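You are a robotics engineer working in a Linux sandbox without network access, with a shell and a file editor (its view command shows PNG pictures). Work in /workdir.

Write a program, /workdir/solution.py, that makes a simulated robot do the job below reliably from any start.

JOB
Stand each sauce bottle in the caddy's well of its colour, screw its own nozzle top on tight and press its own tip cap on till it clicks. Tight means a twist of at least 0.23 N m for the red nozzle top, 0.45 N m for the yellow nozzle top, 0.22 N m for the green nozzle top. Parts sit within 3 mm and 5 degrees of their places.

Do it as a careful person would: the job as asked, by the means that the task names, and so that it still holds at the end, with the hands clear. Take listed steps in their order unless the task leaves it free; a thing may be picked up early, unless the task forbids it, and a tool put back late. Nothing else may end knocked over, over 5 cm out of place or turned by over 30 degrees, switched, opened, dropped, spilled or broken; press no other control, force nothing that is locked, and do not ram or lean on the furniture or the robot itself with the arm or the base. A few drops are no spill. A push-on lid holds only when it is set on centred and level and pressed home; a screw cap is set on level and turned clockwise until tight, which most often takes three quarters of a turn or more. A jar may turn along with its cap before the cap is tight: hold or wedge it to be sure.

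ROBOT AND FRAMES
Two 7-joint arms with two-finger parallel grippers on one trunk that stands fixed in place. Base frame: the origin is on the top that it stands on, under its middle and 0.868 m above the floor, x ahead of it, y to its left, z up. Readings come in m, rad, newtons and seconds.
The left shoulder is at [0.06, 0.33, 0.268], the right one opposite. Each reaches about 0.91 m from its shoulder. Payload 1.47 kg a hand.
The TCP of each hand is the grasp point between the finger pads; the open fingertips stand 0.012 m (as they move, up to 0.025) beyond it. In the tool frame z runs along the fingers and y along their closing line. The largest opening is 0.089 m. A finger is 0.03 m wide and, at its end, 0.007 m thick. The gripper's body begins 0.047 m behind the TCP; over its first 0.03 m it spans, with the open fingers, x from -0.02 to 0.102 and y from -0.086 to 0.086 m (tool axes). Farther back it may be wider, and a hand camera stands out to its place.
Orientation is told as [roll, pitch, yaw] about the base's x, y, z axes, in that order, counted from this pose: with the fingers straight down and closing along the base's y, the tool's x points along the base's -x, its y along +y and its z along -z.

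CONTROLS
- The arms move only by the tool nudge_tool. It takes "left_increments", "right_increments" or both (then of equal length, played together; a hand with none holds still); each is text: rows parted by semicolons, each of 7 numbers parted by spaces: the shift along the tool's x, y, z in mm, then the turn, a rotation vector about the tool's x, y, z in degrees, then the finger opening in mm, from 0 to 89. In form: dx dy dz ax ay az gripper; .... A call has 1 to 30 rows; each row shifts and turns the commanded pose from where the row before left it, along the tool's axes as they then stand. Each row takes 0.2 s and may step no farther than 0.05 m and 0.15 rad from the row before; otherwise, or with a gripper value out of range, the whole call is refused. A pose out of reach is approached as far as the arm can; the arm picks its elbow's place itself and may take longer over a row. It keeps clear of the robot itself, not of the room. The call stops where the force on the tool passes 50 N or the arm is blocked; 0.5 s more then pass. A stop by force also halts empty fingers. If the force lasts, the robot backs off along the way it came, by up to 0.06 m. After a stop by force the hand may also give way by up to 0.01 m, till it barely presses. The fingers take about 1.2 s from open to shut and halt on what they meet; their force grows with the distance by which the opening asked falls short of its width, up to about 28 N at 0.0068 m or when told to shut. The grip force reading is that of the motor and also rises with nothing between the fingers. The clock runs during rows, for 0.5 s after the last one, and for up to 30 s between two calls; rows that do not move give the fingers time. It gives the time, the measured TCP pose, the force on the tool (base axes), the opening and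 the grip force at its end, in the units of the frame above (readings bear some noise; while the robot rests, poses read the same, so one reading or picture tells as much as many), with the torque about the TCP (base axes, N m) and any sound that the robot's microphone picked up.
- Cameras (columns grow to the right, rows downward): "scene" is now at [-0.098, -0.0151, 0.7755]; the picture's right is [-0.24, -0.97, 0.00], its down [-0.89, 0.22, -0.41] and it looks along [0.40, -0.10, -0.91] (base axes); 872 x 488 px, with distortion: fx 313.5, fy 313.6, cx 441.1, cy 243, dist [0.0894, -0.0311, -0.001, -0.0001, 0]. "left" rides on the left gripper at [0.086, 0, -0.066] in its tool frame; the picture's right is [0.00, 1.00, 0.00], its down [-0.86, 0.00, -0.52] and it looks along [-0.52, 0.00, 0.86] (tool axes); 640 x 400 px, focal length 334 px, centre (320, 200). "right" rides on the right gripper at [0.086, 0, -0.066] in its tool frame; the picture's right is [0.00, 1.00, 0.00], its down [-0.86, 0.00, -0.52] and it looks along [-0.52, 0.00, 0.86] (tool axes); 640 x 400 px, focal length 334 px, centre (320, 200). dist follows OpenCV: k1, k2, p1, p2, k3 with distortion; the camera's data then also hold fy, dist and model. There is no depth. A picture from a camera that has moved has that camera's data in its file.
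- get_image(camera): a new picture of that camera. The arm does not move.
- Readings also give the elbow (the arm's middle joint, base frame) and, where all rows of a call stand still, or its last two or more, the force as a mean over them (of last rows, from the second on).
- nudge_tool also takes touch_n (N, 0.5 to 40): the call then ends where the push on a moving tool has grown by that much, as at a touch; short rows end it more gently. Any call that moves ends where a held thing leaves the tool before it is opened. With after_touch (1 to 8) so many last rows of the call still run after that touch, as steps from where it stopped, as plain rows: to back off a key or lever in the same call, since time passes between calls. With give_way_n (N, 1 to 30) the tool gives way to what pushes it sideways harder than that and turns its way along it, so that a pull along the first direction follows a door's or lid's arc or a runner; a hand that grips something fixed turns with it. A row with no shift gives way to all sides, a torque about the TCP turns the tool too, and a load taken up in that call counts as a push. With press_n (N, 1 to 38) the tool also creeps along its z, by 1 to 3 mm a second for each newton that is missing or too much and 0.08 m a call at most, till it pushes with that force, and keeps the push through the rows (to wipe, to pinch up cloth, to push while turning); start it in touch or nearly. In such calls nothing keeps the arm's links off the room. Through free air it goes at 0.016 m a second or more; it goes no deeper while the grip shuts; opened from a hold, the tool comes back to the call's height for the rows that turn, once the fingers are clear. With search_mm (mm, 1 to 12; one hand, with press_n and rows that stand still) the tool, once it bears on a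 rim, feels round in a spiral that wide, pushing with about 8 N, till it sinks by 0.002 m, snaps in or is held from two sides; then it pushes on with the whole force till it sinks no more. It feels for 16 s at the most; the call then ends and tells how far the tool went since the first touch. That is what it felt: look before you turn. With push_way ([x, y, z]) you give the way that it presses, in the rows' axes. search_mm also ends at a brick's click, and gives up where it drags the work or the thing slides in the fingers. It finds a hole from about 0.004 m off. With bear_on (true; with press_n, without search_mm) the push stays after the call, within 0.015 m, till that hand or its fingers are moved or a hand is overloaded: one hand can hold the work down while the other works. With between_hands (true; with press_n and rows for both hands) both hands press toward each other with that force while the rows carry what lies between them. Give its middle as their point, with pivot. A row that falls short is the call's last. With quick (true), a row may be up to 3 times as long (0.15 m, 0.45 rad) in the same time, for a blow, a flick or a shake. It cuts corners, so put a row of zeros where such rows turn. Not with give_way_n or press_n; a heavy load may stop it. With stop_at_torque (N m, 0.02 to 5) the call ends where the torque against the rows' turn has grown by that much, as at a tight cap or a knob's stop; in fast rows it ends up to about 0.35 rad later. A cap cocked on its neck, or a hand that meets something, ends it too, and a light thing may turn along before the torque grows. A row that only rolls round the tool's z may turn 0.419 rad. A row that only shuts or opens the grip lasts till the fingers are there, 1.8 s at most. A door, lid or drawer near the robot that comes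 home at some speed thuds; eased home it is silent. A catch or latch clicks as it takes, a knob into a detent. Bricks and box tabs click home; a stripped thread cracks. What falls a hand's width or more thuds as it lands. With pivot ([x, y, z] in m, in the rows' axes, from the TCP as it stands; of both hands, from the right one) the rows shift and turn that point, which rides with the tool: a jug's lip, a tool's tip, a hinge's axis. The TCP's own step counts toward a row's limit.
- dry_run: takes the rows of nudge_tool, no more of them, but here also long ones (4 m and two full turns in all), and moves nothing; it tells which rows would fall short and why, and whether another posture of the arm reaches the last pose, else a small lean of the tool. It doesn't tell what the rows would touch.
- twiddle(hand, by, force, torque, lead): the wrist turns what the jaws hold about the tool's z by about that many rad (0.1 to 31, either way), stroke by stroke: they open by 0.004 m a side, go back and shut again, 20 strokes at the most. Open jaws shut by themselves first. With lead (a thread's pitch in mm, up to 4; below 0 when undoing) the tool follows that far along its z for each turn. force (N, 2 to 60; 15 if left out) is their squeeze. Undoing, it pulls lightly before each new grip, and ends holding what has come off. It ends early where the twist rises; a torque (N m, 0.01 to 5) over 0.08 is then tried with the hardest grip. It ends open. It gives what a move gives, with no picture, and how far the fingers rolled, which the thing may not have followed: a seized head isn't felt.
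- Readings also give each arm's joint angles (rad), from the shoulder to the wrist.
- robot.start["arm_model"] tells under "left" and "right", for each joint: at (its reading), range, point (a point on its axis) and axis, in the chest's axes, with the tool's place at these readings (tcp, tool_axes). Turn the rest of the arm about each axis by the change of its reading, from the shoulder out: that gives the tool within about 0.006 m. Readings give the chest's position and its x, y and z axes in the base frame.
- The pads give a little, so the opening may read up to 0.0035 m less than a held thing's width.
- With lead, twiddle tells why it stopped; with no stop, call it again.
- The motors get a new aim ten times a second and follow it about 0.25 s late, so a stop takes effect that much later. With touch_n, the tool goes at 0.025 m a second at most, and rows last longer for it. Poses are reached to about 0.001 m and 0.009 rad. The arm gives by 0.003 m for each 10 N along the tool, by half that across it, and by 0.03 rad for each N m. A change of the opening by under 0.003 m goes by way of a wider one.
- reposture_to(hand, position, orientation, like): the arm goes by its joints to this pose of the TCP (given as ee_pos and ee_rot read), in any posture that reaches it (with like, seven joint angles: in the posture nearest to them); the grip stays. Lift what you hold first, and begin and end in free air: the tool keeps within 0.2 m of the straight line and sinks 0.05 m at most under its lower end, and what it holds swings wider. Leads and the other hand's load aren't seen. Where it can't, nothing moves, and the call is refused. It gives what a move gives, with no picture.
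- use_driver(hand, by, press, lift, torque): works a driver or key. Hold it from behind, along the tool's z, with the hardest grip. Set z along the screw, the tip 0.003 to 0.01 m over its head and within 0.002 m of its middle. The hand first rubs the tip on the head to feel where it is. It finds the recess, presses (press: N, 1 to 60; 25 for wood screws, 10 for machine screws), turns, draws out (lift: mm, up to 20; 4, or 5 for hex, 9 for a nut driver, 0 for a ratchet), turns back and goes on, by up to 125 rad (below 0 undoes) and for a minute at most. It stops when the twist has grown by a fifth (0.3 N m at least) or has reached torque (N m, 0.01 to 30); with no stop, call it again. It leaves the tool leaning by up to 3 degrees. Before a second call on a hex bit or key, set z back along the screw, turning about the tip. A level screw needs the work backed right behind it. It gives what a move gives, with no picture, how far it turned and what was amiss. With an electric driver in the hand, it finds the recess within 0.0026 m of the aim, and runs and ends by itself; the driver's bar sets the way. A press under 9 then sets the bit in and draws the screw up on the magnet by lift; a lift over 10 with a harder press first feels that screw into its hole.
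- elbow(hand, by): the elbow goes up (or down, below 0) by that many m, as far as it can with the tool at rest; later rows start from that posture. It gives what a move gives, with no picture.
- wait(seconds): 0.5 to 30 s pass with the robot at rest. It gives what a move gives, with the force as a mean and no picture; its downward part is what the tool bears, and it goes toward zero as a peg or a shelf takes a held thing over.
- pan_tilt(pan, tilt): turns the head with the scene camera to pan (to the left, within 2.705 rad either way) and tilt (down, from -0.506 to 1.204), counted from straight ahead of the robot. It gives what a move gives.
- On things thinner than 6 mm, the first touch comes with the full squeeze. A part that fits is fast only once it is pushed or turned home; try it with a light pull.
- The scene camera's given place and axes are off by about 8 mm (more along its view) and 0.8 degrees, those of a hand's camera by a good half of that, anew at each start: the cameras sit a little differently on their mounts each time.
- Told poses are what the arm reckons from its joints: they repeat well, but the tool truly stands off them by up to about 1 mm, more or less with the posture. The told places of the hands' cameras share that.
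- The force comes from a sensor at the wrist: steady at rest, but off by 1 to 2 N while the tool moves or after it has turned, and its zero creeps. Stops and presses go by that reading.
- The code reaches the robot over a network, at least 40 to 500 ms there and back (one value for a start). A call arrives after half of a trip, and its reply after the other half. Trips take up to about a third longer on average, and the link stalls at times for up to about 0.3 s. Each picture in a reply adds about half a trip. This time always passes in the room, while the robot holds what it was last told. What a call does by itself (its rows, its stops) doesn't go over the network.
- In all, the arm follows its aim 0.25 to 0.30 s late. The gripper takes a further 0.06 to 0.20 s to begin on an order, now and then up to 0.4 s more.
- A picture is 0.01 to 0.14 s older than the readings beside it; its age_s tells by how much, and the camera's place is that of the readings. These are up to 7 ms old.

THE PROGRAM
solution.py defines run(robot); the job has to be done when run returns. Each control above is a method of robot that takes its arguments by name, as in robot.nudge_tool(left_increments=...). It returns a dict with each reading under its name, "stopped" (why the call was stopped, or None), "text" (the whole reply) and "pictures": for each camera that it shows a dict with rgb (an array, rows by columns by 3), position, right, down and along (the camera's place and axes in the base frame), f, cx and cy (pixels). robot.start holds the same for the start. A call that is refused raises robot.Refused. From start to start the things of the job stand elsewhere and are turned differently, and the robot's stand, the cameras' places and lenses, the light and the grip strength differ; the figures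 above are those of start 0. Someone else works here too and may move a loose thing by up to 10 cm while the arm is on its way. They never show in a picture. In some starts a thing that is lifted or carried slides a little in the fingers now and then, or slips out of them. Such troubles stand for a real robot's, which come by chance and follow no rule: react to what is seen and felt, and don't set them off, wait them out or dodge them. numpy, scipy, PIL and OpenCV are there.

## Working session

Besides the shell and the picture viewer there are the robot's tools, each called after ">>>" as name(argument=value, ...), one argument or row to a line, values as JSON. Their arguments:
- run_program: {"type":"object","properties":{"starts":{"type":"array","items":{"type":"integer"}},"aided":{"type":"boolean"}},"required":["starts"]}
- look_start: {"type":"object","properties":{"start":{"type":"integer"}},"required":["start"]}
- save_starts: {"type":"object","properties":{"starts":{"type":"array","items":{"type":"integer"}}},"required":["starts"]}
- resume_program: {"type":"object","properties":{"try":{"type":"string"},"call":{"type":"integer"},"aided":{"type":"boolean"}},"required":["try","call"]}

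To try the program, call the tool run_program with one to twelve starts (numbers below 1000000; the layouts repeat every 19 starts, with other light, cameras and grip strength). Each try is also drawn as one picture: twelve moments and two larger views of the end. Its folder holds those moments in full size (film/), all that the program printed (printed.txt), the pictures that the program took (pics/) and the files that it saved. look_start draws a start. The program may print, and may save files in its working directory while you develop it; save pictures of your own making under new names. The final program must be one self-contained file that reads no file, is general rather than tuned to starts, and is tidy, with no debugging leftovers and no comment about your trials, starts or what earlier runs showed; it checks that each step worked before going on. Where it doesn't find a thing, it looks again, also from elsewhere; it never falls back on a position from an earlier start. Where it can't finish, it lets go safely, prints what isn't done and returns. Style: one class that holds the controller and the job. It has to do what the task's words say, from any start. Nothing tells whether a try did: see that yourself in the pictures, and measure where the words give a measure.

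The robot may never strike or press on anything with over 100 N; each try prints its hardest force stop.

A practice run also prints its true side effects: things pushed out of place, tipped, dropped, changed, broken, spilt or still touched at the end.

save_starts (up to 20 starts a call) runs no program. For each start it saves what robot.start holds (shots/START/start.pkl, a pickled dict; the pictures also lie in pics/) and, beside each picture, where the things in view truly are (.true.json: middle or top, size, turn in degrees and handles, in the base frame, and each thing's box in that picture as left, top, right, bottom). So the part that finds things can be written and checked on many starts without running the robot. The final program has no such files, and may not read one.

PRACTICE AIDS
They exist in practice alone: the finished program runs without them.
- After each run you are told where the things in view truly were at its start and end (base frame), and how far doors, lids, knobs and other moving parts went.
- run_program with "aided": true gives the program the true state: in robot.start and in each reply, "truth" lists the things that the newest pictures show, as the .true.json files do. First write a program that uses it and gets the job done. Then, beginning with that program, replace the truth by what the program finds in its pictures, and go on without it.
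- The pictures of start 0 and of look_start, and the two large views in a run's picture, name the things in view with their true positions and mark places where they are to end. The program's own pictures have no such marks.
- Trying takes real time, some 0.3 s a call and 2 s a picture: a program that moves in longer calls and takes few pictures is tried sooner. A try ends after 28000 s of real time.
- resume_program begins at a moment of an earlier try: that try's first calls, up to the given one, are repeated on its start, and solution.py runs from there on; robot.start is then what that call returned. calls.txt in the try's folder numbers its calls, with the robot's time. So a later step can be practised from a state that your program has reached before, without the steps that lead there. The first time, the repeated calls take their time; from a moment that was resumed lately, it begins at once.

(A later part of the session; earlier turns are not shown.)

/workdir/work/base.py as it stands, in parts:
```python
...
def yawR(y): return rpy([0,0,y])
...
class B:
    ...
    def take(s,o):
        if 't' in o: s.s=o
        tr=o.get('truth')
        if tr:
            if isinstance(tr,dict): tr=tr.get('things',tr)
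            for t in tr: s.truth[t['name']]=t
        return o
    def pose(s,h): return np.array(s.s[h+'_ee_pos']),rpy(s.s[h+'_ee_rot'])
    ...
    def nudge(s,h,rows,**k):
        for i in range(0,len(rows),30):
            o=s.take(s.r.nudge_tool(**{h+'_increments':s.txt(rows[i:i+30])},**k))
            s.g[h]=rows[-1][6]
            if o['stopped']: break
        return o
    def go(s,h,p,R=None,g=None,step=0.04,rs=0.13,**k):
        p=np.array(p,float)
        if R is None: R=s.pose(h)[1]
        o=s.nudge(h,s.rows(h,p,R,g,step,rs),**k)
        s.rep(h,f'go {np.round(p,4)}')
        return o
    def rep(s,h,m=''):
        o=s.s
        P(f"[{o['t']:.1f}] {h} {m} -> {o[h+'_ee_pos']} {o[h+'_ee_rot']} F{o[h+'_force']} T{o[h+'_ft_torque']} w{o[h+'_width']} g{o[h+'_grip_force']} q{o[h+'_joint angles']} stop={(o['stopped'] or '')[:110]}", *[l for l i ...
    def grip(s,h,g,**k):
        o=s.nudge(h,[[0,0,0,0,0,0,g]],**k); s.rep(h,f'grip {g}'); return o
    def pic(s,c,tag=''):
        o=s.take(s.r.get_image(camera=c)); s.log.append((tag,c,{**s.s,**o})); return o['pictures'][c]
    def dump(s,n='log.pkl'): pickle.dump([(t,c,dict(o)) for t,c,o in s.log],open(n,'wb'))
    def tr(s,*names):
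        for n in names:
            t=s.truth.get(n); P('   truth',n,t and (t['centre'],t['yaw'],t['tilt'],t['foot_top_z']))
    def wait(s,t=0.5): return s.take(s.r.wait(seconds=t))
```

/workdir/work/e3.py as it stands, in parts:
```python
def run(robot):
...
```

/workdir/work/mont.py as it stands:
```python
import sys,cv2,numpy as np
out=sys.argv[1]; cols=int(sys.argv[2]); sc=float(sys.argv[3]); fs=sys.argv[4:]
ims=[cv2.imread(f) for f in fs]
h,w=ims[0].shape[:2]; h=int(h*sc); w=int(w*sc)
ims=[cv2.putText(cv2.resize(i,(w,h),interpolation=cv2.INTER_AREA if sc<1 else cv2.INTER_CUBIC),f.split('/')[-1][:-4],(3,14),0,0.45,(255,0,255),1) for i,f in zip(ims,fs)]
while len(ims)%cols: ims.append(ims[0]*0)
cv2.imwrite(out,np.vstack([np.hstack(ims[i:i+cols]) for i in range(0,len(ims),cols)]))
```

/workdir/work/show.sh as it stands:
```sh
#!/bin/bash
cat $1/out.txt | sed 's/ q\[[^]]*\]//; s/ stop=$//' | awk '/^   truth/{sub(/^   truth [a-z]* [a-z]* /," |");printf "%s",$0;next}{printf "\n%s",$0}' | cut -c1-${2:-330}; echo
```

```bash
cd /workdir; work/show.sh runs/007_start5 | grep -v -e "right go" -e "grip 63" -e '^$' | sed 's/right //; s/ g2[0-9.]*//; s/, \[0.00[0-9], 0.15[0-9]\]//; s/, \[0.1[0-9]*, 0.1[0-9]*\]//' | cut -d' ' -f2-
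```

```text
up 40 -> [0.285, -0.2307, 0.1905] [0.002, -0.012, 0.452] F[-0.8, -0.3, 1.6] T[0.03, -0.12, 0.0] w0.0628 g0.1
grip 0 -> [0.2847, -0.2304, 0.1631] [0.002, 0.002, -2.342] F[0.9, 0.3, 0.4] T[-0.04, 0.13, 0.0] w0.0424 |top ([0.286, -0.229, 0.163], -87.0, 0) |bottle ([0.286, -0.229, 0.08], -36.0, 0)
20 0
lean -> [0.2869, -0.229, 0.1629] [0.0, 0.004, -2.342] F[-4.0, -1.4, 19.9] T[-0.18, 0.39, 0.02] w0.0424 |top ([0.289, -0.228, 0.163], -86.0, 1) |bottle ([0.287, -0.228, 0.079], -36.0, 1)
turn -> [0.2865, -0.2289, 0.1627] [0.002, 0.007, -2.512] F[-3.4, -1.3, 18.0] T[-0.22, 0.35, 0.04] w0.0424 |top ([0.288, -0.228, 0.163], -96.0, 1) |bottle ([0.287, -0.228, 0.079], -36.0, 1)
turn -> [0.2866, -0.2286, 0.1626] [0.002, 0.007, -2.686] F[-4.0, -1.8, 19.9] T[-0.23, 0.42, 0.03] w0.0424 |top ([0.289, -0.228, 0.163], -106.0, 1) |bottle ([0.287, -0.228, 0.079], -37.0, 1)
turn -> [0.2863, -0.2284, 0.1625] [0.003, 0.009, -2.861] F[-4.3, -1.3, 19.5] T[-0.25, 0.37, 0.05] w0.0424 |top ([0.289, -0.228, 0.163], -116.0, 1) |bottle ([0.288, -0.228, 0.08], -38.0, 1)
unload -> [0.2863, -0.2291, 0.1628] [0.0, 0.009, -2.862] F[0.4, 0.5, 7.7] T[-0.13, 0.07, 0.02] w0.0424
up 40 -> [0.2844, -0.2301, 0.1988] [0.002, -0.002, -2.863] F[0.9, 0.6, -0.3] T[-0.09, 0.12, 0.01] w0.0628 g0.1 |top ([0.286, -0.228, 0.163], -117.0, 0) |bottle ([0.286, -0.228, 0.08], -38.0, 0)
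grip 0 -> [0.2842, -0.2301, 0.1631] [-0.005, 0.0, -1.817] F[0.4, 0.5, 0.4] T[-0.08, 0.07, 0.01] w0.0428 |top ([0.285, -0.228, 0.163], -117.0, 1) |bottle ([0.285, -0.228, 0.08], -38.0, 1)
38 0
lean -> [0.2894, -0.2284, 0.1617] [0.004, 0.014, -1.819] F[-7.6, -3.8, 37.3] T[-0.04, 0.33, -0.01] w0.0432 |top ([0.291, -0.226, 0.163], -116.0, 2) |bottle ([0.288, -0.227, 0.08], -38.0, 2)
turn -> [0.2901, -0.2278, 0.1611] [0.0, 0.016, -1.988] F[-7.1, -2.6, 37.5] T[0.0, 0.32, 0.02] w0.0432 |top ([0.292, -0.225, 0.163], -126.0, 3) |bottle ([0.288, -0.227, 0.08], -39.0, 3)
turn -> [0.2901, -0.2276, 0.1592] [0.002, 0.019, -2.162] F[-6.5, -0.9, 35.1] T[0.06, 0.29, 0.02] w0.0432 |top ([0.292, -0.226, 0.163], -136.0, 3) |bottle ([0.288, -0.227, 0.08], -40.0, 3)
turn -> [0.2903, -0.2273, 0.1586] [-0.005, 0.022, -2.337] F[-7.9, -0.4, 38.0] T[0.07, 0.34, 0.03] w0.0428 |top ([0.292, -0.225, 0.163], -146.0, 3) |bottle ([0.289, -0.227, 0.08], -41.0, 3)
unload -> [0.2881, -0.2282, 0.1585] [-0.002, 0.018, -2.339] F[0.8, 1.8, 13.5] T[0.16, -0.12, 0.02] w0.0428
up 40 -> [0.2844, -0.2303, 0.191] [-0.002, 0.0, -2.339] F[0.8, 0.3, -0.1] T[-0.05, 0.11, 0.01] w0.0628 g0.1 |top ([0.286, -0.23, 0.163], -146.0, 0) |bottle ([0.286, -0.23, 0.08], -41.0, 0)
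grip 0 -> [0.2852, -0.23, 0.1635] [0.005, -0.002, -1.993] F[0.5, 0.4, 0.8] T[-0.05, 0.09, 0.01] w0.0424 |top ([0.286, -0.23, 0.163], -146.0, 0) |bottle ([0.286, -0.23, 0.08], -41.0, 0)
20 5
lean -> [0.2895, -0.2307, 0.1639] [-0.014, -0.005, -1.993] F[-9.6, 1.2, 19.5] T[-0.03, 0.82, -0.03] w0.0428 |top ([0.29, -0.23, 0.163], -146.0, 1) |bottle ([0.288, -0.23, 0.08], -41.0, 1)
turn -> [0.2899, -0.2307, 0.1639] [-0.017, -0.002, -2.164] F[-9.1, 3.0, 20.7] T[0.08, 0.83, 0.03] w0.0428 |top ([0.29, -0.23, 0.163], -155.0, 1) |bottle ([0.288, -0.229, 0.08], -43.0, 1)
turn -> [0.2905, -0.2303, 0.1635] [-0.019, -0.007, -2.337] F[-9.0, 3.6, 20.1] T[0.17, 0.82, 0.05] w0.0428 |top ([0.291, -0.23, 0.163], -165.0, 2) |bottle ([0.289, -0.229, 0.08], -45.0, 2)
turn -> [0.2905, -0.2302, 0.1634] [-0.018, -0.002, -2.503] F[-9.5, 4.6, 19.9] T[0.33, 0.73, 0.22] w0.0428 |top ([0.291, -0.229, 0.163], -175.0, 2) |bottle ([0.289, -0.229, 0.08], -46.0, 2)
unload -> [0.2881, -0.2281, 0.1635] [0.0, -0.002, -2.511] F[-0.4, 0.1, 6.3] T[-0.09, 0.31, 0.01] w0.0428
up 40 -> [0.2868, -0.2285, 0.2012] [0.0, 0.0, -2.511] F[1.0, 1.0, -0.4] T[-0.15, 0.15, 0.0] w0.0628 g0.1 |top ([0.286, -0.228, 0.162], -176.0, 0) |bottle ([0.286, -0.228, 0.08], -47.0, 0)
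grip 0 -> [0.2849, -0.2303, 0.1632] [0.003, 0.0, -1.819] F[0.3, 0.6, 0.3] T[-0.09, 0.04, 0.01] w0.0428 |top ([0.286, -0.228, 0.163], -176.0, 0) |bottle ([0.286, -0.228, 0.08], -47.0, 0)
20 8
lean -> [0.2914, -0.2308, 0.1633] [-0.025, 0.005, -1.815] F[-11.0, 2.2, 18.6] T[0.14, 0.9, 0.14] w0.0428 |top ([0.292, -0.229, 0.163], -175.0, 2) |bottle ([0.289, -0.228, 0.08], -47.0, 2)
turn -> [0.2916, -0.2305, 0.1633] [-0.024, 0.0, -1.982] F[-10.9, 2.0, 19.9] T[0.23, 0.99, 0.29] w0.0428 |top ([0.293, -0.228, 0.163], 175.0, 2) |bottle ([0.29, -0.228, 0.08], -51.0, 2)
turn -> [0.2923, -0.2303, 0.1638] [-0.023, 0.002, -2.159] F[-10.0, 3.5, 18.6] T[0.28, 0.87, 0.23] w0.0428 |top ([0.294, -0.228, 0.163], 165.0, 3) |bottle ([0.29, -0.228, 0.081], -62.0, 3)
turn -> [0.2931, -0.2301, 0.1639] [-0.019, 0.004, -2.33] F[-9.9, 4.6, 20.0] T[0.46, 0.85, 0.1] w0.0428 |top ([0.295, -0.228, 0.163], 155.0, 3) |bottle ([0.291, -0.228, 0.081], -71.0, 3)
unload -> [0.2885, -0.227, 0.1635] [0.012, 0.002, -2.34] F[2.5, -0.7, 2.8] T[-0.23, -0.17, -0.01] w0.0428
up 40 -> [0.2866, -0.227, 0.2014] [0.005, 0.002, -2.34] F[0.4, 0.5, 0.0] T[-0.07, 0.06, 0.01] w0.0628 g0.1 |top ([0.285, -0.229, 0.162], 154.0, 0) |bottle ([0.285, -0.229, 0.08], -72.0, 0)
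grip 0 -> [0.2845, -0.2299, 0.1623] [0.0, 0.0, -1.99] F[0.4, 0.5, 0.6] T[-0.07, 0.06, 0.01] w0.0428 |top ([0.285, -0.229, 0.162], 154.0, 0) |bottle ([0.285, -0.229, 0.08], -72.0, 0)
30 6
lean -> [0.2907, -0.2301, 0.1618] [-0.019, 0.009, -1.995] F[-11.2, -0.8, 28.9] T[0.17, 0.91, -0.12] w0.0428 |top ([0.292, -0.229, 0.162], 154.0, 2) |bottle ([0.289, -0.228, 0.08], -73.0, 2)
turn -> [0.2916, -0.2295, 0.1621] [-0.013, 0.011, -2.143] F[-11.8, 1.6, 30.6] T[0.12, 0.82, 0.46] w0.0432 |top ([0.293, -0.228, 0.163], 146.0, 2) |bottle ([0.29, -0.228, 0.08], -77.0, 2)
turn -> [0.2914, -0.2299, 0.1621] [-0.012, 0.007, -2.326] F[-10.5, 1.3, 29.6] T[0.01, 0.66, 0.37] w0.0432 |top ([0.293, -0.229, 0.163], 135.0, 3) |bottle ([0.289, -0.228, 0.08], -87.0, 3)
turn -> [0.2923, -0.2296, 0.1618] [-0.007, 0.01, -2.506] F[-8.2, 0.7, 28.1] T[0.15, 0.54, 0.27] w0.0432 |top ([0.294, -0.229, 0.163], 125.0, 3) |bottle ([0.289, -0.228, 0.08], -97.0, 4)
unload -> [0.2898, -0.2277, 0.1618] [0.012, 0.012, -2.518] F[1.2, -3.1, 11.1] T[-0.41, -0.17, 0.02] w0.0432
up 40 -> [0.2863, -0.2275, 0.1965] [0.002, 0.003, -2.519] F[1.1, 0.4, -0.1] T[-0.06, 0.17, 0.01] w0.0632 g0.0 |top ([0.285, -0.228, 0.162], 123.0, 0) |bottle ([0.285, -0.228, 0.08], -99.0, 0)
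grip 0 -> [0.2849, -0.23, 0.1635] [0.0, -0.007, -1.817] F[0.4, 0.4, 0.5] T[-0.05, 0.07, 0.01] w0.0424 |top ([0.285, -0.228, 0.162], 123.0, 0) |bottle ([0.285, -0.228, 0.08], -99.0, 0)
30 8
lean -> [0.2928, -0.2303, 0.1633] [-0.021, -0.002, -1.82] F[-11.4, -1.8, 27.9] T[0.01, 0.94, -0.08] w0.0428 |top ([0.294, -0.229, 0.163], 123.0, 2) |bottle ([0.29, -0.228, 0.08], -99.0, 2)
turn -> [0.2942, -0.2301, 0.1631] [-0.007, -0.002, -1.977] F[-9.5, 0.1, 27.2] T[-0.14, 0.6, 0.4] w0.0432 |top ([0.296, -0.23, 0.163], 116.0, 3) |bottle ([0.291, -0.228, 0.08], -106.0, 3)
turn -> [0.295, -0.2302, 0.1621] [-0.005, 0.0, -2.152] F[-9.3, -1.5, 29.3] T[-0.13, 0.54, 0.43] w0.0432 |top ([0.296, -0.23, 0.163], 108.0, 4) |bottle ([0.29, -0.229, 0.081], -113.0, 4)
turn -> [0.2955, -0.2298, 0.162] [-0.002, 0.002, -2.33] F[-8.0, -1.6, 29.1] T[-0.08, 0.61, 0.33] w0.0432 |top ([0.297, -0.23, 0.163], 98.0, 5) |bottle ([0.29, -0.229, 0.081], -124.0, 5)
unload -> [0.2898, -0.2269, 0.1622] [0.023, 0.002, -2.344] F[3.1, -3.4, 9.1] T[-0.49, -0.28, -0.01] w0.0428
up 40 -> [0.2867, -0.2264, 0.1973] [0.005, -0.001, -2.344] F[0.5, 0.8, -0.1] T[-0.12, 0.07, 0.01] w0.0628 g0.0 |top ([0.284, -0.229, 0.162], 96.0, 0) |bottle ([0.284, -0.229, 0.08], -126.0, 0)
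grip 0 -> [0.2848, -0.23, 0.1635] [-0.002, -0.002, -1.99] F[0.5, 0.6, 0.5] T[-0.09, 0.09, 0.02] w0.0424 |top ([0.285, -0.229, 0.162], 96.0, 0) |bottle ([0.285, -0.229, 0.08], -126.0, 0)
36 8
lean -> [0.2942, -0.2292, 0.1638] [-0.018, 0.016, -1.989] F[-12.7, 2.3, 35.3] T[0.31, 0.88, -0.02] w0.0428 |top ([0.295, -0.228, 0.163], 95.0, 3) |bottle ([0.291, -0.228, 0.08], -127.0, 3)
turn -> [0.2952, -0.2296, 0.1635] [-0.023, 0.014, -2.152] F[-12.2, 1.8, 35.7] T[0.35, 0.88, 0.42] w0.0428 |top ([0.297, -0.228, 0.163], 86.0, 4) |bottle ([0.291, -0.228, 0.08], -136.0, 4)
turn -> [0.2959, -0.2299, 0.1599] [-0.009, 0.012, -2.324] F[-8.8, 1.8, 31.9] T[0.02, 0.41, 0.31] w0.0436 |top ([0.297, -0.23, 0.163], 82.0, 4) |bottle ([0.291, -0.229, 0.081], -139.0, 4)
turn -> [0.2959, -0.2298, 0.1548] [-0.005, 0.012, -2.506] F[-8.3, 2.3, 31.1] T[0.02, 0.49, 0.22] w0.0432 |top ([0.296, -0.231, 0.163], 80.0, 4) |bottle ([0.29, -0.229, 0.081], -141.0, 4)
unload -> [0.2902, -0.227, 0.1546] [0.021, 0.012, -2.517] F[3.5, -4.2, 9.2] T[-0.54, -0.25, 0.01] w0.0428
up 40 -> [0.2875, -0.2269, 0.1897] [0.0, 0.0, -2.517] F[0.8, 0.8, 0.1] T[-0.11, 0.12, 0.01] w0.0628 g0.1 |top ([0.284, -0.228, 0.162], 80.0, 0) |bottle ([0.284, -0.228, 0.08], -141.0, 0)
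grip 0 -> [0.2846, -0.23, 0.1624] [-0.002, 0.002, -1.815] F[0.3, 0.7, 0.7] T[-0.11, 0.07, 0.01] w0.0424 |top ([0.285, -0.228, 0.162], 80.0, 0) |bottle ([0.285, -0.228, 0.08], -141.0, 0)
30 10
lean -> [0.2944, -0.2301, 0.1628] [-0.021, 0.014, -1.812] F[-12.0, 2.5, 29.1] T[0.18, 0.97, 0.12] w0.0428 |top ([0.295, -0.228, 0.163], 80.0, 3) |bottle ([0.291, -0.228, 0.08], -141.0, 3)
turn -> [0.2948, -0.2303, 0.1628] [-0.023, 0.007, -1.978] F[-11.5, 1.8, 28.8] T[0.13, 0.86, 0.3] w0.0428 |top ([0.296, -0.229, 0.163], 70.0, 3) |bottle ([0.291, -0.228, 0.081], -151.0, 3)
turn -> [0.2957, -0.2294, 0.1627] [-0.023, 0.01, -2.154] F[-11.1, 1.9, 29.9] T[0.33, 0.8, 0.18] w0.0428 |top ([0.297, -0.228, 0.163], 60.0, 4) |bottle ([0.292, -0.228, 0.081], -161.0, 4)
turn -> [0.2957, -0.2298, 0.1628] [-0.021, 0.007, -2.323] F[-10.1, 2.1, 29.1] T[0.34, 0.77, 0.4] w0.0428 |top ([0.298, -0.228, 0.163], 50.0, 4) |bottle ([0.292, -0.228, 0.081], -171.0, 4)
unload -> [0.2899, -0.2261, 0.1624] [0.024, 0.007, -2.341] F[3.4, -4.4, 8.1] T[-0.49, -0.41, 0.02] w0.0428
up 40 -> [0.2866, -0.2255, 0.1975] [0.002, -0.002, -2.34] F[0.5, 0.9, -0.3] T[-0.15, 0.07, 0.01] w0.0628 g0.0 |top ([0.286, -0.23, 0.162], 48.0, 0) |bottle ([0.286, -0.23, 0.08], -173.0, 0)
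```

```bash
cd /workdir
cat > work/kin.py <<'E'
import numpy as np, pickle
from scipy.spatial.transform import Rotation as Rot
def skew(a): return np.array([[0,-a[2],a[1]],[a[2],0,-a[0]],[-a[1],a[0],0]])
class Arm:
    def __init__(s,m,chest=np.array([0,0,0.268])):
        s.at=np.array(m['at']); s.rng=np.array(m['range']); s.pt=np.array(m['point'])+chest
        s.ax=np.array(m['axis']); s.ax/=np.linalg.norm(s.ax,axis=1)[:,None]
        s.tcp=np.array(m['tcp'])+chest; s.R=np.array(m['tool_axes']).T
    def fk(s,q):
        q=np.atleast_2d(q);n=len(q)
        R=np.tile(np.eye(3),(n,1,1));t=np.zeros((n,3));P=[];A=[]
        for i in range(7):
            P.append(R@s.pt[i]+t);A.append(R@s.ax[i]);K=skew(s.ax[i]);d=(q[:,i]-s.at[i])[:,None,None]
            R=R@(np.eye(3)+np.sin(d)*K+(1-np.cos(d))*(K@K)); t=P[-1]-R@s.pt[i]
        return R@s.tcp+t,R@s.R,np.stack(P,1),np.stack(A,1)
    def ik(s,p,R,q,it=60):
        q=np.atleast_2d(q).astype(float).copy()
        for _ in range(it):
            pc,Rc,P,A=s.fk(q)
            e=np.hstack([p-pc,0.3*Rot.from_matrix(R@Rc.transpose(0,2,1)).as_rotvec()])
            J=np.concatenate([np.cross(A,pc[:,None]-P),0.3*A],2).transpose(0,2,1)
            dq=(J.transpose(0,2,1)@np.linalg.solve(J@J.transpose(0,2,1)+1e-4*np.eye(6),e[...,None]))[...,0]
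            dq/=np.maximum(1,np.abs(dq).max(1)/0.3)[:,None]
            q=np.clip(q+dq,s.rng[:,0]+0.03,s.rng[:,1]-0.03)
        return q,np.linalg.norm(e,axis=1)
def sideR(az,pitch):
    z=np.array([np.cos(az)*np.cos(pitch),np.sin(az)*np.cos(pitch),-np.sin(pitch)])
    x=np.array([np.cos(az)*np.sin(pitch),np.sin(az)*np.sin(pitch),np.cos(pitch)])
    return np.c_[x,np.cross(z,x),z]
def torpy(R): return Rot.from_matrix(R@np.diag([-1.,1,-1])).as_euler('xyz')
E
python3 - <<'E'
import sys; sys.path.insert(0,'work')
from kin import *
np.set_printoptions(precision=2,suppress=True,linewidth=150)
d=pickle.load(open('shots/5/start.pkl','rb'))
a=Arm(d['arm_model']['left'])
rs=np.random.default_rng(0)
for p,az in [((0.285,-0.23,0.095),-1.57),((0.285,-0.42,0.095),-1.57),((0.235,-0.09,0.095),-2.0)]:
    q0=rs.uniform(a.rng[:,0],a.rng[:,1],(300,7))
    q,e=a.ik(np.array(p),sideR(az,0.05),q0)
    q=q[e<1e-4]; _,_,P,_=a.fk(q); k=np.argsort(np.abs(q[:,2])+np.abs(q[:,0]-0.9))
    print(p,len(q))
    for i in k[:8]: print(q[i],P[i,3],P[i,4])
E
```

```text
(0.285, -0.23, 0.095) 98
[ 0.99  0.58 -0.    2.26  2.52  1.27 -2.96] [0.17 0.16 0.49] [0.27 0.01 0.18]
[ 1.01  0.58 -0.02  2.26  2.53  1.27 -2.96] [0.17 0.16 0.49] [0.27 0.01 0.18]
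[ 1.01  1.06 -0.08  2.   -0.6  -1.49  0.11] [0.21 0.09 0.37] [0.29 0.02 0.03]
[ 0.81  1.06  0.14  2.02 -0.69 -1.4  -0.05] [0.25 0.12 0.37] [0.28 0.02 0.03]
[ 1.06  1.07 -0.13  1.99 -0.58 -1.51  0.15] [0.2  0.09 0.36] [0.3  0.02 0.03]
[ 1.08  1.07 -0.16  1.99 -0.57 -1.52  0.16] [0.2  0.09 0.36] [0.3  0.02 0.03]
[ 1.14  0.58 -0.15  2.27  2.56  1.31 -2.91] [0.15 0.15 0.48] [0.27 0.01 0.18]
[ 0.67  1.08  0.28  2.04 -0.74 -1.33 -0.16] [0.27 0.14 0.36] [0.27 0.02 0.03]
(0.285, -0.42, 0.095) 104
[ 1.12  1.39 -0.02  1.14 -0.55 -0.99  0.32] [0.19 0.06 0.27] [ 0.31 -0.17  0.04]
[ 1.15  1.39 -0.08  1.13 -0.53 -1.    0.37] [0.19 0.06 0.27] [ 0.31 -0.17  0.04]
[ 1.23  0.95 -0.05  1.51  2.66  0.91 -2.81] [0.15 0.08 0.4 ] [ 0.26 -0.18  0.18]
[ 0.93  1.    0.35  1.48  2.54  0.78 -3.02] [0.21 0.1  0.39] [ 0.28 -0.18  0.18]
[ 0.93  1.    0.35  1.48  2.54  0.78 -3.02] [0.21 0.1  0.39] [ 0.28 -0.18  0.18]
[ 0.93  1.    0.35  1.48  2.54  0.78 -3.02] [0.21 0.1  0.39] [ 0.28 -0.18  0.18]
[ 0.93  1.    0.35  1.48  2.54  0.78 -3.02] [0.21 0.1  0.39] [ 0.28 -0.18  0.18]
[ 0.93  1.    0.35  1.48  2.54  0.78 -3.02] [0.21 0.1  0.39] [ 0.28 -0.18  0.18]
(0.235, -0.09, 0.095) 114
[ 0.73  1.02 -0.11  2.18 -1.33 -1.63 -0.03] [0.27 0.15 0.38] [0.34 0.14 0.03]
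[ 0.73  1.02 -0.11  2.18 -1.33 -1.63 -0.03] [0.27 0.15 0.38] [0.34 0.14 0.03]
[ 0.73  1.02 -0.11  2.18 -1.33 -1.63 -0.03] [0.27 0.15 0.38] [0.34 0.14 0.03]
[ 0.73  1.02 -0.11  2.18 -1.33 -1.63 -0.03] [0.27 0.15 0.38] [0.34 0.14 0.03]
[ 0.73  1.02 -0.11  2.18 -1.33 -1.63 -0.03] [0.27 0.15 0.38] [0.34 0.14 0.03]
[ 0.73  1.02 -0.11  2.18 -1.33 -1.63 -0.03] [0.27 0.15 0.38] [0.34 0.14 0.03]
[ 0.54  0.49  0.09  2.46  1.74  1.44 -2.95] [0.21 0.23 0.5 ] [0.32 0.14 0.18]
[ 0.51  0.49  0.12  2.46  1.74  1.43 -2.96] [0.22 0.23 0.5 ] [0.32 0.14 0.18]
```

```bash
cd /workdir; cat > work/e3.py <<'E'
def run(robot):
    b=B(robot); b.g['right']=0
    M=MODEL
    A={h:Arm(M[h]) for h in M}
    B_,T_,C_='yellow sauce bottle','yellow nozzle top','yellow tip cap'
    P('keys',[k for k in robot.start])
    def rp(h,p,R,seed):
        q,e=A[h].ik(np.array(p),R,np.array(seed)); P('plan',np.round(q[0],3),e)
        b.take(robot.reposture_to(hand=h,position=list(p),orientation=torpy(R).tolist(),like=q[0].tolist())); b.rep(h,'repost')
    b.grip('right',63)
    b.nudge('right',[[0,0,-20,0,0,0,63]]*3); b.rep('right','up 60')
    rp('right',[0.285,-0.23,0.21],yawR(np.pi-0.4),[0.4,-0.8,0,2.7,0,1.2,0])
    b.go('right',[0.285,-0.23,0.163],yawR(np.pi-0.4),g=63)
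    b.grip('right',0)
    b.nudge('right',[[0,0,0,0,0,10,0]]*12,press_n=15,stop_at_torque=0.1); b.rep('right','seat'); b.pic('right'); b.tr(T_,B_)
    b.grip('right',63)
    b.nudge('right',[[0,0,-20,0,0,0,63]]*3); b.rep('right','up 60')
    rp('right',[0.285,-0.23,0.21],yawR(np.pi/2+0.35),[0.4,-0.8,0,2.7,0,1.2,1.5])
    S=sideR(-np.pi/2,0.09)
    rp('left',[0.285,-0.10,0.25],S,[0.7,0.3,0.4,2.3,2.3,1.3,-2.7])
    b.pic('scene'); b.pic('left')
    b.go('left',[0.285,-0.12,0.102],S,step=0.02);  b.pic('left')
    b.go('left',[0.285,-0.222,0.102],S,step=0.02,g=70); b.pic('left'); b.pic('scene')
    b.grip('left',0); b.pic('left'); b.tr(T_,B_)
    b.go('right',[0.285,-0.23,0.163],yawR(np.pi/2+0.35),g=63)
    b.grip('right',0); b.pic('left'); b.pic('scene'); b.tr(T_,B_)
    for k in range(22):
        b.nudge('right',[[0,0,0,0,0,1,0]]*2); b.rep('right','turn'); b.pic('left'); b.tr(T_,B_)
    b.dump()
E
python3 - <<'E'
import pickle
d=pickle.load(open('shots/5/start.pkl','rb'))
open('work/model.py','w').write('MODEL='+repr(d['arm_model'])+'\n')
E
cat work/base.py work/kin.py work/model.py work/e3.py > solution.py
```

```text
(no output)
```

>>> resume_program(
  try="006_start5",
  call=90,
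  aided=true,
)

```text
start 5: the program ran to its end; ended at 209 s after 68 calls; force stops 0; side effects: yellow sauce bottle is still touched; yellow sauce nozzle is still touched; picture: runs/008_start5/film.png
truly, at the start (base frame, m): red sauce bottle middle [0.136, -0.185, 0.073], turned 6.0 degrees; yellow sauce bottle middle [0.318, 0.096, 0.073], turned -12.0 degrees; green sauce bottle middle [0.161, 0.13, 0.073], turned 33.0 degrees; red nozzle top middle [0.188, -0.058, 0.025], turned 81.0 degrees; red tip cap middle [0.167, -0.314, 0.011], turned 45.0 degrees; yellow nozzle top middle [0.213, -0.569, 0.025], turned 37.0 degrees; yellow tip cap middle [0.201, -0.264, 0.011], turned 7.0 degrees; green nozzle top middle [0.273, -0.705, 0.025], turned 123.0 degrees; green tip cap middle [0.265, -0.448, 0.011], turned 140.0 degrees; fork middle [0.498, -0.134, 0.022], turned 20.0 degrees; bottle caddy middle [0.285, -0.23, 0.026], turned -90.0 degrees; fork middle [0.59, -0.021, 0.025], turned 68.0 degrees; slotted spoon middle [0.53, -0.247, 0.022], turned -105.0 degrees; large wooden board middle [0.605, -0.163, 0.006], turned -90.0 degrees; fork middle [0.641, -0.002, 0.022], turned 144.0 degrees; fork middle [0.658, -0.125, 0.022], turned -34.0 degrees
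truly, at the end (base frame, m): red sauce bottle middle [0.136, -0.185, 0.073], turned 6.0 degrees; yellow sauce bottle middle [0.285, -0.228, 0.08], turned -59.0 degrees; green sauce bottle middle [0.161, 0.13, 0.073], turned 33.0 degrees; red nozzle top middle [0.188, -0.058, 0.025], turned 81.0 degrees; red tip cap middle [0.167, -0.314, 0.011], turned 45.0 degrees; yellow nozzle top middle [0.285, -0.228, 0.162], turned 150.0 degrees; yellow tip cap middle [0.201, -0.264, 0.011], turned 7.0 degrees; green nozzle top middle [0.273, -0.705, 0.025], turned 123.0 degrees; green tip cap middle [0.265, -0.448, 0.011], turned 140.0 degrees; bottle caddy middle [0.285, -0.23, 0.026], turned -90.0 degrees; fork middle [0.498, -0.134, 0.022], turned 20.0 degrees; slotted spoon middle [0.53, -0.247, 0.022], turned -105.0 degrees; large wooden board middle [0.605, -0.163, 0.006], turned -90.0 degrees; fork middle [0.59, -0.021, 0.025], turned 68.0 degrees; fork middle [0.658, -0.125, 0.022], turned -34.0 degrees; spoon middle [0.678, -0.172, 0.018], turned -15.0 degrees
```

```bash
cd /workdir; grep -E "plan|repost|keys" runs/008_start5/out.txt | cut -c1-300 | sed 's/ F\[.* q\[/ q[/'; work/show.sh runs/008_start5 | grep -E "seat|turn|grip 0" | sed 's/right //; s/ g2[0-9.]*//; s/, \[0.00[0-9], 0.15[0-9]\]//; s/, \[0.1[0-9]*, 0.1[0-9]*\]//; s/\[0.28[0-9]*, -0.2[0-9]*, 0.[0-9]*\],*//g' | cut -d' ' -f2-; ls runs/008_start5/pics/*.png | xargs -n1 basename | tr '\n' ' '
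```

```text
keys ['stopped', 'text', 't', 'left_ee_pos', 'left_ee_rot', 'left_force', 'left_ft_torque', 'left_width', 'left_grip_force', 'left_joint angles', 'left_elbow', 'right_ee_pos', 'right_ee_rot', 'right_force', 'right_ft_torque', 'right_width', 'right_grip_force', 'right_joint angles', 'right_elbow', "r
plan [ 0.21  -0.828  0.179  2.75   0.141  1.215  0.682] [3.20236653e-16]
[161.5] right repost -> [0.2847, -0.2304, 0.21] [-0.002, -0.002, 2.744] q[0.218, -0.827, 0.169, 2.751, 0.134, 1.216, 0.684] stop=
plan [ 0.377 -0.816  0.036  2.752  0.028  1.205  1.612] [1.63240449e-16]
[171.7] right repost -> [0.285, -0.2304, 0.2095] [0.0, -0.003, 1.922] q[0.346, -0.817, 0.059, 2.754, 0.051, 1.204, 1.588] stop=
plan [ 0.52  -0.186  0.267  2.68   2.213  1.088 -2.607] [2.90994702e-16]
[174.9] left repost -> [0.2847, -0.1002, 0.2499] [-0.015, 1.484, 1.557] q[0.536, -0.185, 0.251, 2.681, 2.215, 1.089, -2.613] stop=
['stopped', 'text', 't', 'left_ee_pos', 'left_ee_rot', 'left_force', 'left_ft_torque', 'left_width', 'left_grip_force', 'left_joint angles', 'left_elbow', 'right_ee_pos', 'right_ee_rot', 'right_force', 'right_ft_torque', 'right_width', 'right_grip_force', 'right_joint angles', 'right_elbow', "joints allow a turn about
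grip 0 ->  [0.004, 0.004, 2.742] F[1.0, 0.5, 0.1] T[-0.08, 0.15, 0.0] w0.0428
seat ->  [0.006, 0.002, 1.305] F[-0.3, 0.5, 2.4] T[-0.05, 0.03, 0.01] w0.0428 stop=stopped in row 9 (right hand): the torque grew by the amount asked; the commanded pose is now the measured one stopped in row 9 (right hand): the torque grew by the amount asked; the commanded pose is no
left grip 0 ->  [0.038, 1.475, 1.607] F[0.1, 1.4, 1.0] T[0.12, 0.01, -0.02] w0.05 |top ( -170.0, 0) |bottle ( -45.0, 0)
grip 0 ->  [0.0, 0.003, 1.927] F[0.2, 0.3, 0.3] T[-0.06, 0.04, 0.01] w0.0424 |top ( -170.0, 0) |bottle ( -45.0, 0)
turn ->  [0.0, 0.005, 1.895] F[0.5, 0.0, 0.2] T[-0.04, 0.07, 0.19] w0.0424 |top ( -172.0, 0) |bottle ( -46.0, 0)
turn ->  [0.0, 0.005, 1.86] F[0.3, 0.0, 0.2] T[-0.07, 0.05, 0.25] w0.0424 |top ( -174.0, 0) |bottle ( -46.0, 0)
turn ->  [0.0, 0.005, 1.829] F[0.2, 0.4, 0.3] T[-0.09, 0.03, 0.29] w0.0424 |top ( -176.0, 0) |bottle ( -46.0, 0)
turn ->  [0.0, 0.005, 1.798] F[0.1, 0.4, 0.4] T[-0.08, 0.05, 0.36] w0.0424 |top ( -178.0, 0) |bottle ( -46.0, 0)
turn ->  [0.0, 0.005, 1.765] F[0.5, 0.1, 0.4] T[-0.06, 0.11, 0.44] w0.0424 |top ( -179.0, 0) |bottle ( -46.0, 0)
turn ->  [0.0, 0.005, 1.732] F[0.4, -0.2, 0.6] T[-0.04, 0.09, 0.5] w0.0424 |top ( 179.0, 0) |bottle ( -46.0, 0)
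turn ->  [0.002, 0.003, 1.698] F[-0.4, 0.3, 0.6] T[-0.07, 0.04, 0.55] w0.0424 |top ( 177.0, 0) |bottle ( -46.0, 0)
turn ->  [0.002, 0.003, 1.662] F[-0.3, 0.0, 0.7] T[-0.06, 0.06, 0.63] w0.0424 |top ( 175.0, 0) |bottle ( -46.0, 0)
turn ->  [0.002, 0.003, 1.63] F[-0.4, 0.1, 0.5] T[-0.06, 0.06, 0.69] w0.0424 |top ( 173.0, 0) |bottle ( -46.0, 0)
turn ->  [0.003, 0.005, 1.597] F[-1.2, -0.5, 1.8] T[-0.07, 0.13, 0.76] w0.0424 |top ( 171.0, 0) |bottle ( -47.0, 0)
turn ->  [0.002, 0.003, 1.562] F[-1.0, -0.5, 0.7] T[-0.08, 0.08, 0.81] w0.0424 |top ( 169.0, 0) |bottle ( -47.0, 0)
turn ->  [0.004, 0.003, 1.531] F[-1.4, -0.3, 0.8] T[-0.04, 0.04, 0.86] w0.0424 |top ( 167.0, 0) |bottle ( -47.0, 0)
turn ->  [0.004, 0.003, 1.499] F[-1.0, -0.3, 0.9] T[-0.05, 0.03, 0.86] w0.0424 |top ( 165.0, 0) |bottle ( -47.0, 0)
turn ->  [0.002, 0.003, 1.461] F[-1.9, 1.0, 1.2] T[-0.06, 0.16, 0.82] w0.0424 |top ( 163.0, 0) |bottle ( -47.0, 0)
turn ->  [0.004, 0.003, 1.429] F[-1.2, -0.5, 1.1] T[-0.06, 0.11, 0.97] w0.0424 |top ( 162.0, 0) |bottle ( -47.0, 0)
turn ->  [0.002, 0.004, 1.402] F[-2.2, 0.6, 1.9] T[-0.01, 0.25, 1.12] w0.0424 |top ( 160.0, 0) |bottle ( -49.0, 0)
turn ->  [0.002, 0.004, 1.37] F[-2.3, 1.2, 1.2] T[-0.02, 0.25, 1.2] w0.0424 |top ( 159.0, 0) |bottle ( -50.0, 0)
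turn ->  [0.002, 0.005, 1.337] F[-3.1, 1.1, 1.4] T[-0.03, 0.2, 1.24] w0.0424 |top ( 158.0, 0) |bottle ( -51.0, 0)
turn ->  [0.002, 0.0, 1.298] F[-3.3, 1.6, 1.9] T[-0.11, 0.24, 1.21] w0.0424 |top ( 157.0, 0) |bottle ( -52.0, 0)
turn ->  [0.005, 0.005, 1.257] F[-3.2, 1.6, 1.7] T[-0.13, 0.11, 1.16] w0.0424 |top ( 154.0, 1) |bottle ( -55.0, 1)
turn ->  [0.002, 0.004, 1.225] F[-3.4, 2.0, 1.1] T[-0.08, 0.01, 1.1] w0.0424 |top ( 153.0, 1) |bottle ( -56.0, 1)
turn ->  [0.003, 0.0, 1.187] F[-2.7, 2.7, 1.0] T[-0.13, 0.07, 1.01] w0.0424 |top ( 150.0, 1) |bottle ( -59.0, 1)
119_right.png 125_scene.png 126_left.png 128_left.png 130_left.png 131_scene.png 133_left.png 136_left.png 137_scene.png 139_left.png 141_left.png 143_left.png 145_left.png 147_left.png 149_left.png 151_left.png 153_left.png 155_left.png 158_left.png 160_left.png 162_left.png 164_left.png 166_left.png 168_left.png 170_left.png 172_left.png 174_left.png 177_left.png 179_left.png 181_left.png 183_left.png 
```

```bash
cd /workdir; python3 - <<'E'
import cv2,numpy as np
r='runs/008_start5/pics/'
a=cv2.imread(r+'137_scene.png')[60:360,180:660]; a=cv2.resize(a,(640,400),interpolation=cv2.INTER_CUBIC)
cv2.imwrite('work/m.png',np.vstack([np.hstack([a,cv2.imread(r+'128_left.png')]),np.hstack([cv2.imread(r+'133_left.png'),cv2.imread(r+'136_left.png')])]))
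E
```

```text
(no output)
```

View /workdir/work/m.png

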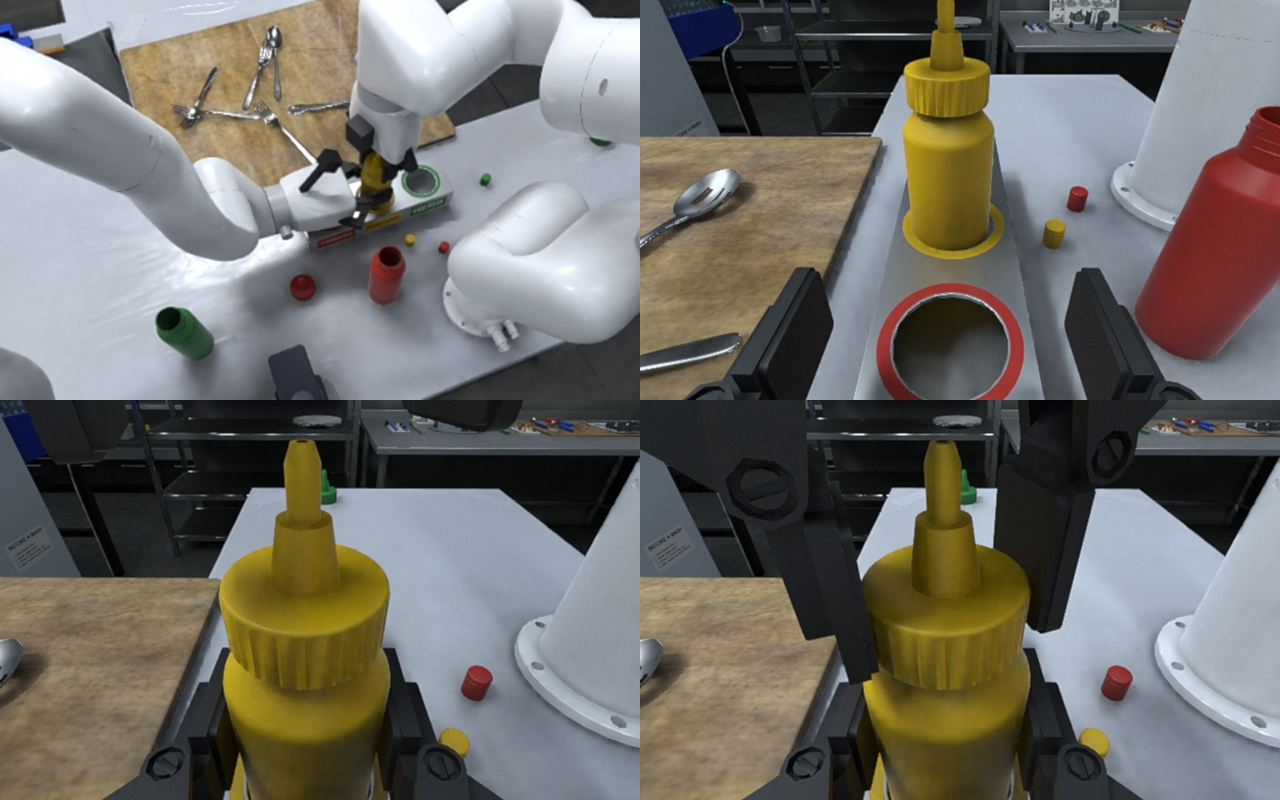

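```bash
cd /workdir
tail -2 runs/008_start5/calls.txt; cat > work/e3.py <<'E'
def run(robot):
    b=B(robot); b.g['right']=0; b.g['left']=0
    M=MODEL
    A={h:Arm(M[h]) for h in M}
    B_,T_,C_='yellow sauce bottle','yellow nozzle top','yellow tip cap'
    def rp(h,p,R,seed):
        q,e=A[h].ik(np.array(p),R,np.array(seed)); P('plan',np.round(q[0],3),e)
        b.take(robot.reposture_to(hand=h,position=list(p),orientation=torpy(R).tolist(),like=q[0].tolist())); b.rep(h,'repost')
    def pic(h,tag=''): b.wait(0.6); b.pic(h,tag)
    b.grip('right',63)
    b.nudge('right',[[0,0,-30,0,0,0,63]]*3); b.rep('right','up')
    b.grip('left',80); pic('left','side')
    b.nudge('left',[[0,0,-30,0,0,0,80]]*3); pic('left','side')
    b.nudge('left',[[30,0,0,0,0,0,80]]*5)
    rp('right',[0.3,-0.55,0.25],yawR(2.4),[-0.7,-0.6,0,2.5,0,1.2,0])
    rp('left',[0.25,-0.15,0.28],yawR(2.0),[0.9,0.2,0.3,1.7,0,1.3,0])
    pic('left')
    p=[0.201,-0.264]
    Y=np.pi/2+0.0
    rp('left',[p[0],p[1]+0.0,0.24],yawR(Y+0.4),[0.9,0.5,0.3,1.4,0,1.3,0])
    pic('left'); b.pic('scene')
    b.go('left',[0.25,-0.1,0.26])
    rp('left',[0.3,0.1,0.3],yawR(2.4),[0.7,-0.2,0,2.2,0,1.3,0])
    # green cap and top pictures, caddy pictures for calibration
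    for pp,y in [((0.265,-0.448,0.08),1.0),((0.265,-0.448,0.05),2.6),((0.273,-0.705,0.08),2.0),((0.273,-0.705,0.08),0.5),((0.273,-0.705,0.08),3.5)]:
        az=np.arctan2(pp[1]+0.33,pp[0]-0.06)
        b.go('right',[*b.pose('right')[0][:2],0.14])
        rp('right',[pp[0],pp[1],0.14],yawR(y),[az,-0.4,0,2.7,0,0.8,np.pi+az-y]); b.go('right',pp); pic('right')
    b.go('right',[*b.pose('right')[0][:2],0.25])
    for pp,y in [((0.3,-0.3,0.25),3.14),((0.3,-0.3,0.25),1.5),((0.3,-0.2,0.25),4.7),((0.26,-0.25,0.25),6.0)]:
        az=np.arctan2(pp[1]+0.33,pp[0]-0.06)
        rp('right',pp,yawR(y),[az,-0.7,0,2.7,0,1.2,np.pi+az-y]); pic('right')
    rp('right',[0.265,-0.448,0.25],yawR(2.6),[-0.5,-0.7,0,2.7,0,1.2,0])
    b.go('right',[0.265,-0.448,0.028],g=40); b.grip('right',0); pic('right'); b.tr('green tip cap')
    b.go('right',[0.265,-0.448,0.25])
    W=b.truth[T_]['centre'][:2]
    rp('right',[*W,0.25],yawR(3.5),[0.4,-0.7,0,2.7,0,1.2,0])
    b.go('right',[*W,0.222]); pic('right'); b.tr('green tip cap',T_)
    for k in range(16):
        b.nudge('right',[[0,0,1,0,0,0,0]]*2); b.rep('right','push'); b.pic('right'); b.tr('green tip cap',T_)
        if b.s['right_force'][2]>35: break
    b.dump()
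E
cat work/base.py work/kin.py work/model.py work/e3.py > solution.py
```

```text
157 208.4 s nudge_tool
158 208.5 s get_image
```

>>> resume_program(
  try="008_start5",
  call=130,
  aided=true,
)

```text
start 5: the program crashed; ended at 210 s after 14 calls; force stops 0; side effects: none; picture: runs/009_start5/film.png
truly, at the start (base frame, m): red sauce bottle middle [0.136, -0.185, 0.073], turned 6.0 degrees; yellow sauce bottle middle [0.318, 0.096, 0.073], turned -12.0 degrees; green sauce bottle middle [0.161, 0.13, 0.073], turned 33.0 degrees; red nozzle top middle [0.188, -0.058, 0.025], turned 81.0 degrees; red tip cap middle [0.167, -0.314, 0.011], turned 45.0 degrees; yellow nozzle top middle [0.213, -0.569, 0.025], turned 37.0 degrees; yellow tip cap middle [0.201, -0.264, 0.011], turned 7.0 degrees; green nozzle top middle [0.273, -0.705, 0.025], turned 123.0 degrees; green tip cap middle [0.265, -0.448, 0.011], turned 140.0 degrees; fork middle [0.498, -0.134, 0.022], turned 20.0 degrees; bottle caddy middle [0.285, -0.23, 0.026], turned -90.0 degrees; fork middle [0.59, -0.021, 0.025], turned 68.0 degrees; slotted spoon middle [0.53, -0.247, 0.022], turned -105.0 degrees; large wooden board middle [0.605, -0.163, 0.006], turned -90.0 degrees; fork middle [0.641, -0.002, 0.022], turned 144.0 degrees; fork middle [0.658, -0.125, 0.022], turned -34.0 degrees
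truly, at the end (base frame, m): red sauce bottle middle [0.136, -0.185, 0.073], turned 6.0 degrees; yellow sauce bottle middle [0.285, -0.229, 0.08], turned -45.0 degrees; green sauce bottle middle [0.161, 0.13, 0.073], turned 33.0 degrees; red nozzle top middle [0.188, -0.058, 0.025], turned 81.0 degrees; red tip cap middle [0.167, -0.314, 0.011], turned 45.0 degrees; yellow nozzle top middle [0.285, -0.229, 0.162], turned 176.0 degrees; yellow tip cap middle [0.201, -0.264, 0.011], turned 7.0 degrees; green nozzle top middle [0.273, -0.705, 0.025], turned 123.0 degrees; green tip cap middle [0.265, -0.448, 0.011], turned 140.0 degrees; bottle caddy middle [0.285, -0.23, 0.026], turned -90.0 degrees; fork middle [0.498, -0.134, 0.022], turned 20.0 degrees; large wooden board middle [0.605, -0.163, 0.006], turned -90.0 degrees
Traceback (most recent call last):
  File "solution.py", line 105, in run
    rp('left',[p[0],p[1]+0.0,0.24],yawR(Y+0.4),[0.9,0.5,0.3,1.4,0,1.3,0])
    ~~^^^^^^^^^^^^^^^^^^^^^^^^^^^^^^^^^^^^^^^^^^^^^^^^^^^^^^^^^^^^^^^^^^^
  File "solution.py", line 93, in rp
    b.take(robot.reposture_to(hand=h,position=list(p),orientation=torpy(R).tolist(),like=q[0].tolist())); b.rep(h,'repost')
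           ~~~~~~~~~~~~~~~~~~^^^^^^^^^^^^^^^^^^^^^^^^^^^^^^^^^^^^^^^^^^^^^^^^^^^^^^^^^^^^^^^^^^^^^^^^^^
Refused: it found no way there; nothing moved
```

```bash
cd /workdir; python3 - <<'E'
s=open('work/e3.py').read()
s=s.replace("    rp('left',[p[0],p[1]+0.0,0.24],yawR(Y+0.4),[0.9,0.5,0.3,1.4,0,1.3,0])\n","")
open('work/e3.py','w').write(s)
E
cat work/base.py work/kin.py work/model.py work/e3.py > solution.py
```

```text
(no output)
```

>>> resume_program(
  try="008_start5",
  call=130,
  aided=true,
)

```text
start 5: the program ran to its end; ended at 296 s after 98 calls; force stops 0; side effects: green sauce tip is still touched; picture: runs/010_start5/film.png
truly, at the start (base frame, m): red sauce bottle middle [0.136, -0.185, 0.073], turned 6.0 degrees; yellow sauce bottle middle [0.318, 0.096, 0.073], turned -12.0 degrees; green sauce bottle middle [0.161, 0.13, 0.073], turned 33.0 degrees; red nozzle top middle [0.188, -0.058, 0.025], turned 81.0 degrees; red tip cap middle [0.167, -0.314, 0.011], turned 45.0 degrees; yellow nozzle top middle [0.213, -0.569, 0.025], turned 37.0 degrees; yellow tip cap middle [0.201, -0.264, 0.011], turned 7.0 degrees; green nozzle top middle [0.273, -0.705, 0.025], turned 123.0 degrees; green tip cap middle [0.265, -0.448, 0.011], turned 140.0 degrees; fork middle [0.498, -0.134, 0.022], turned 20.0 degrees; bottle caddy middle [0.285, -0.23, 0.026], turned -90.0 degrees; fork middle [0.59, -0.021, 0.025], turned 68.0 degrees; slotted spoon middle [0.53, -0.247, 0.022], turned -105.0 degrees; large wooden board middle [0.605, -0.163, 0.006], turned -90.0 degrees; fork middle [0.641, -0.002, 0.022], turned 144.0 degrees; fork middle [0.658, -0.125, 0.022], turned -34.0 degrees
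truly, at the end (base frame, m): red sauce bottle middle [0.136, -0.185, 0.073], turned 6.0 degrees; yellow sauce bottle middle [0.286, -0.228, 0.079], turned -45.0 degrees; green sauce bottle middle [0.161, 0.13, 0.073], turned 33.0 degrees; red nozzle top middle [0.188, -0.058, 0.025], turned 81.0 degrees; red tip cap middle [0.167, -0.314, 0.011], turned 45.0 degrees; yellow nozzle top middle [0.288, -0.228, 0.162], turned 176.0 degrees; yellow tip cap middle [0.201, -0.264, 0.011], turned 7.0 degrees; green nozzle top middle [0.273, -0.705, 0.025], turned 123.0 degrees; green tip cap middle [0.288, -0.228, 0.182], turned -169.0 degrees; bottle caddy middle [0.285, -0.23, 0.026], turned -90.0 degrees; slotted spoon middle [0.53, -0.247, 0.022], turned -105.0 degrees; fork middle [0.498, -0.134, 0.022], turned 20.0 degrees; large wooden board middle [0.605, -0.163, 0.006], turned -90.0 degrees; fork middle [0.59, -0.021, 0.025], turned 68.0 degrees; fork middle [0.658, -0.125, 0.022], turned -34.0 degrees; fork middle [0.641, -0.002, 0.022], turned 144.0 degrees
```

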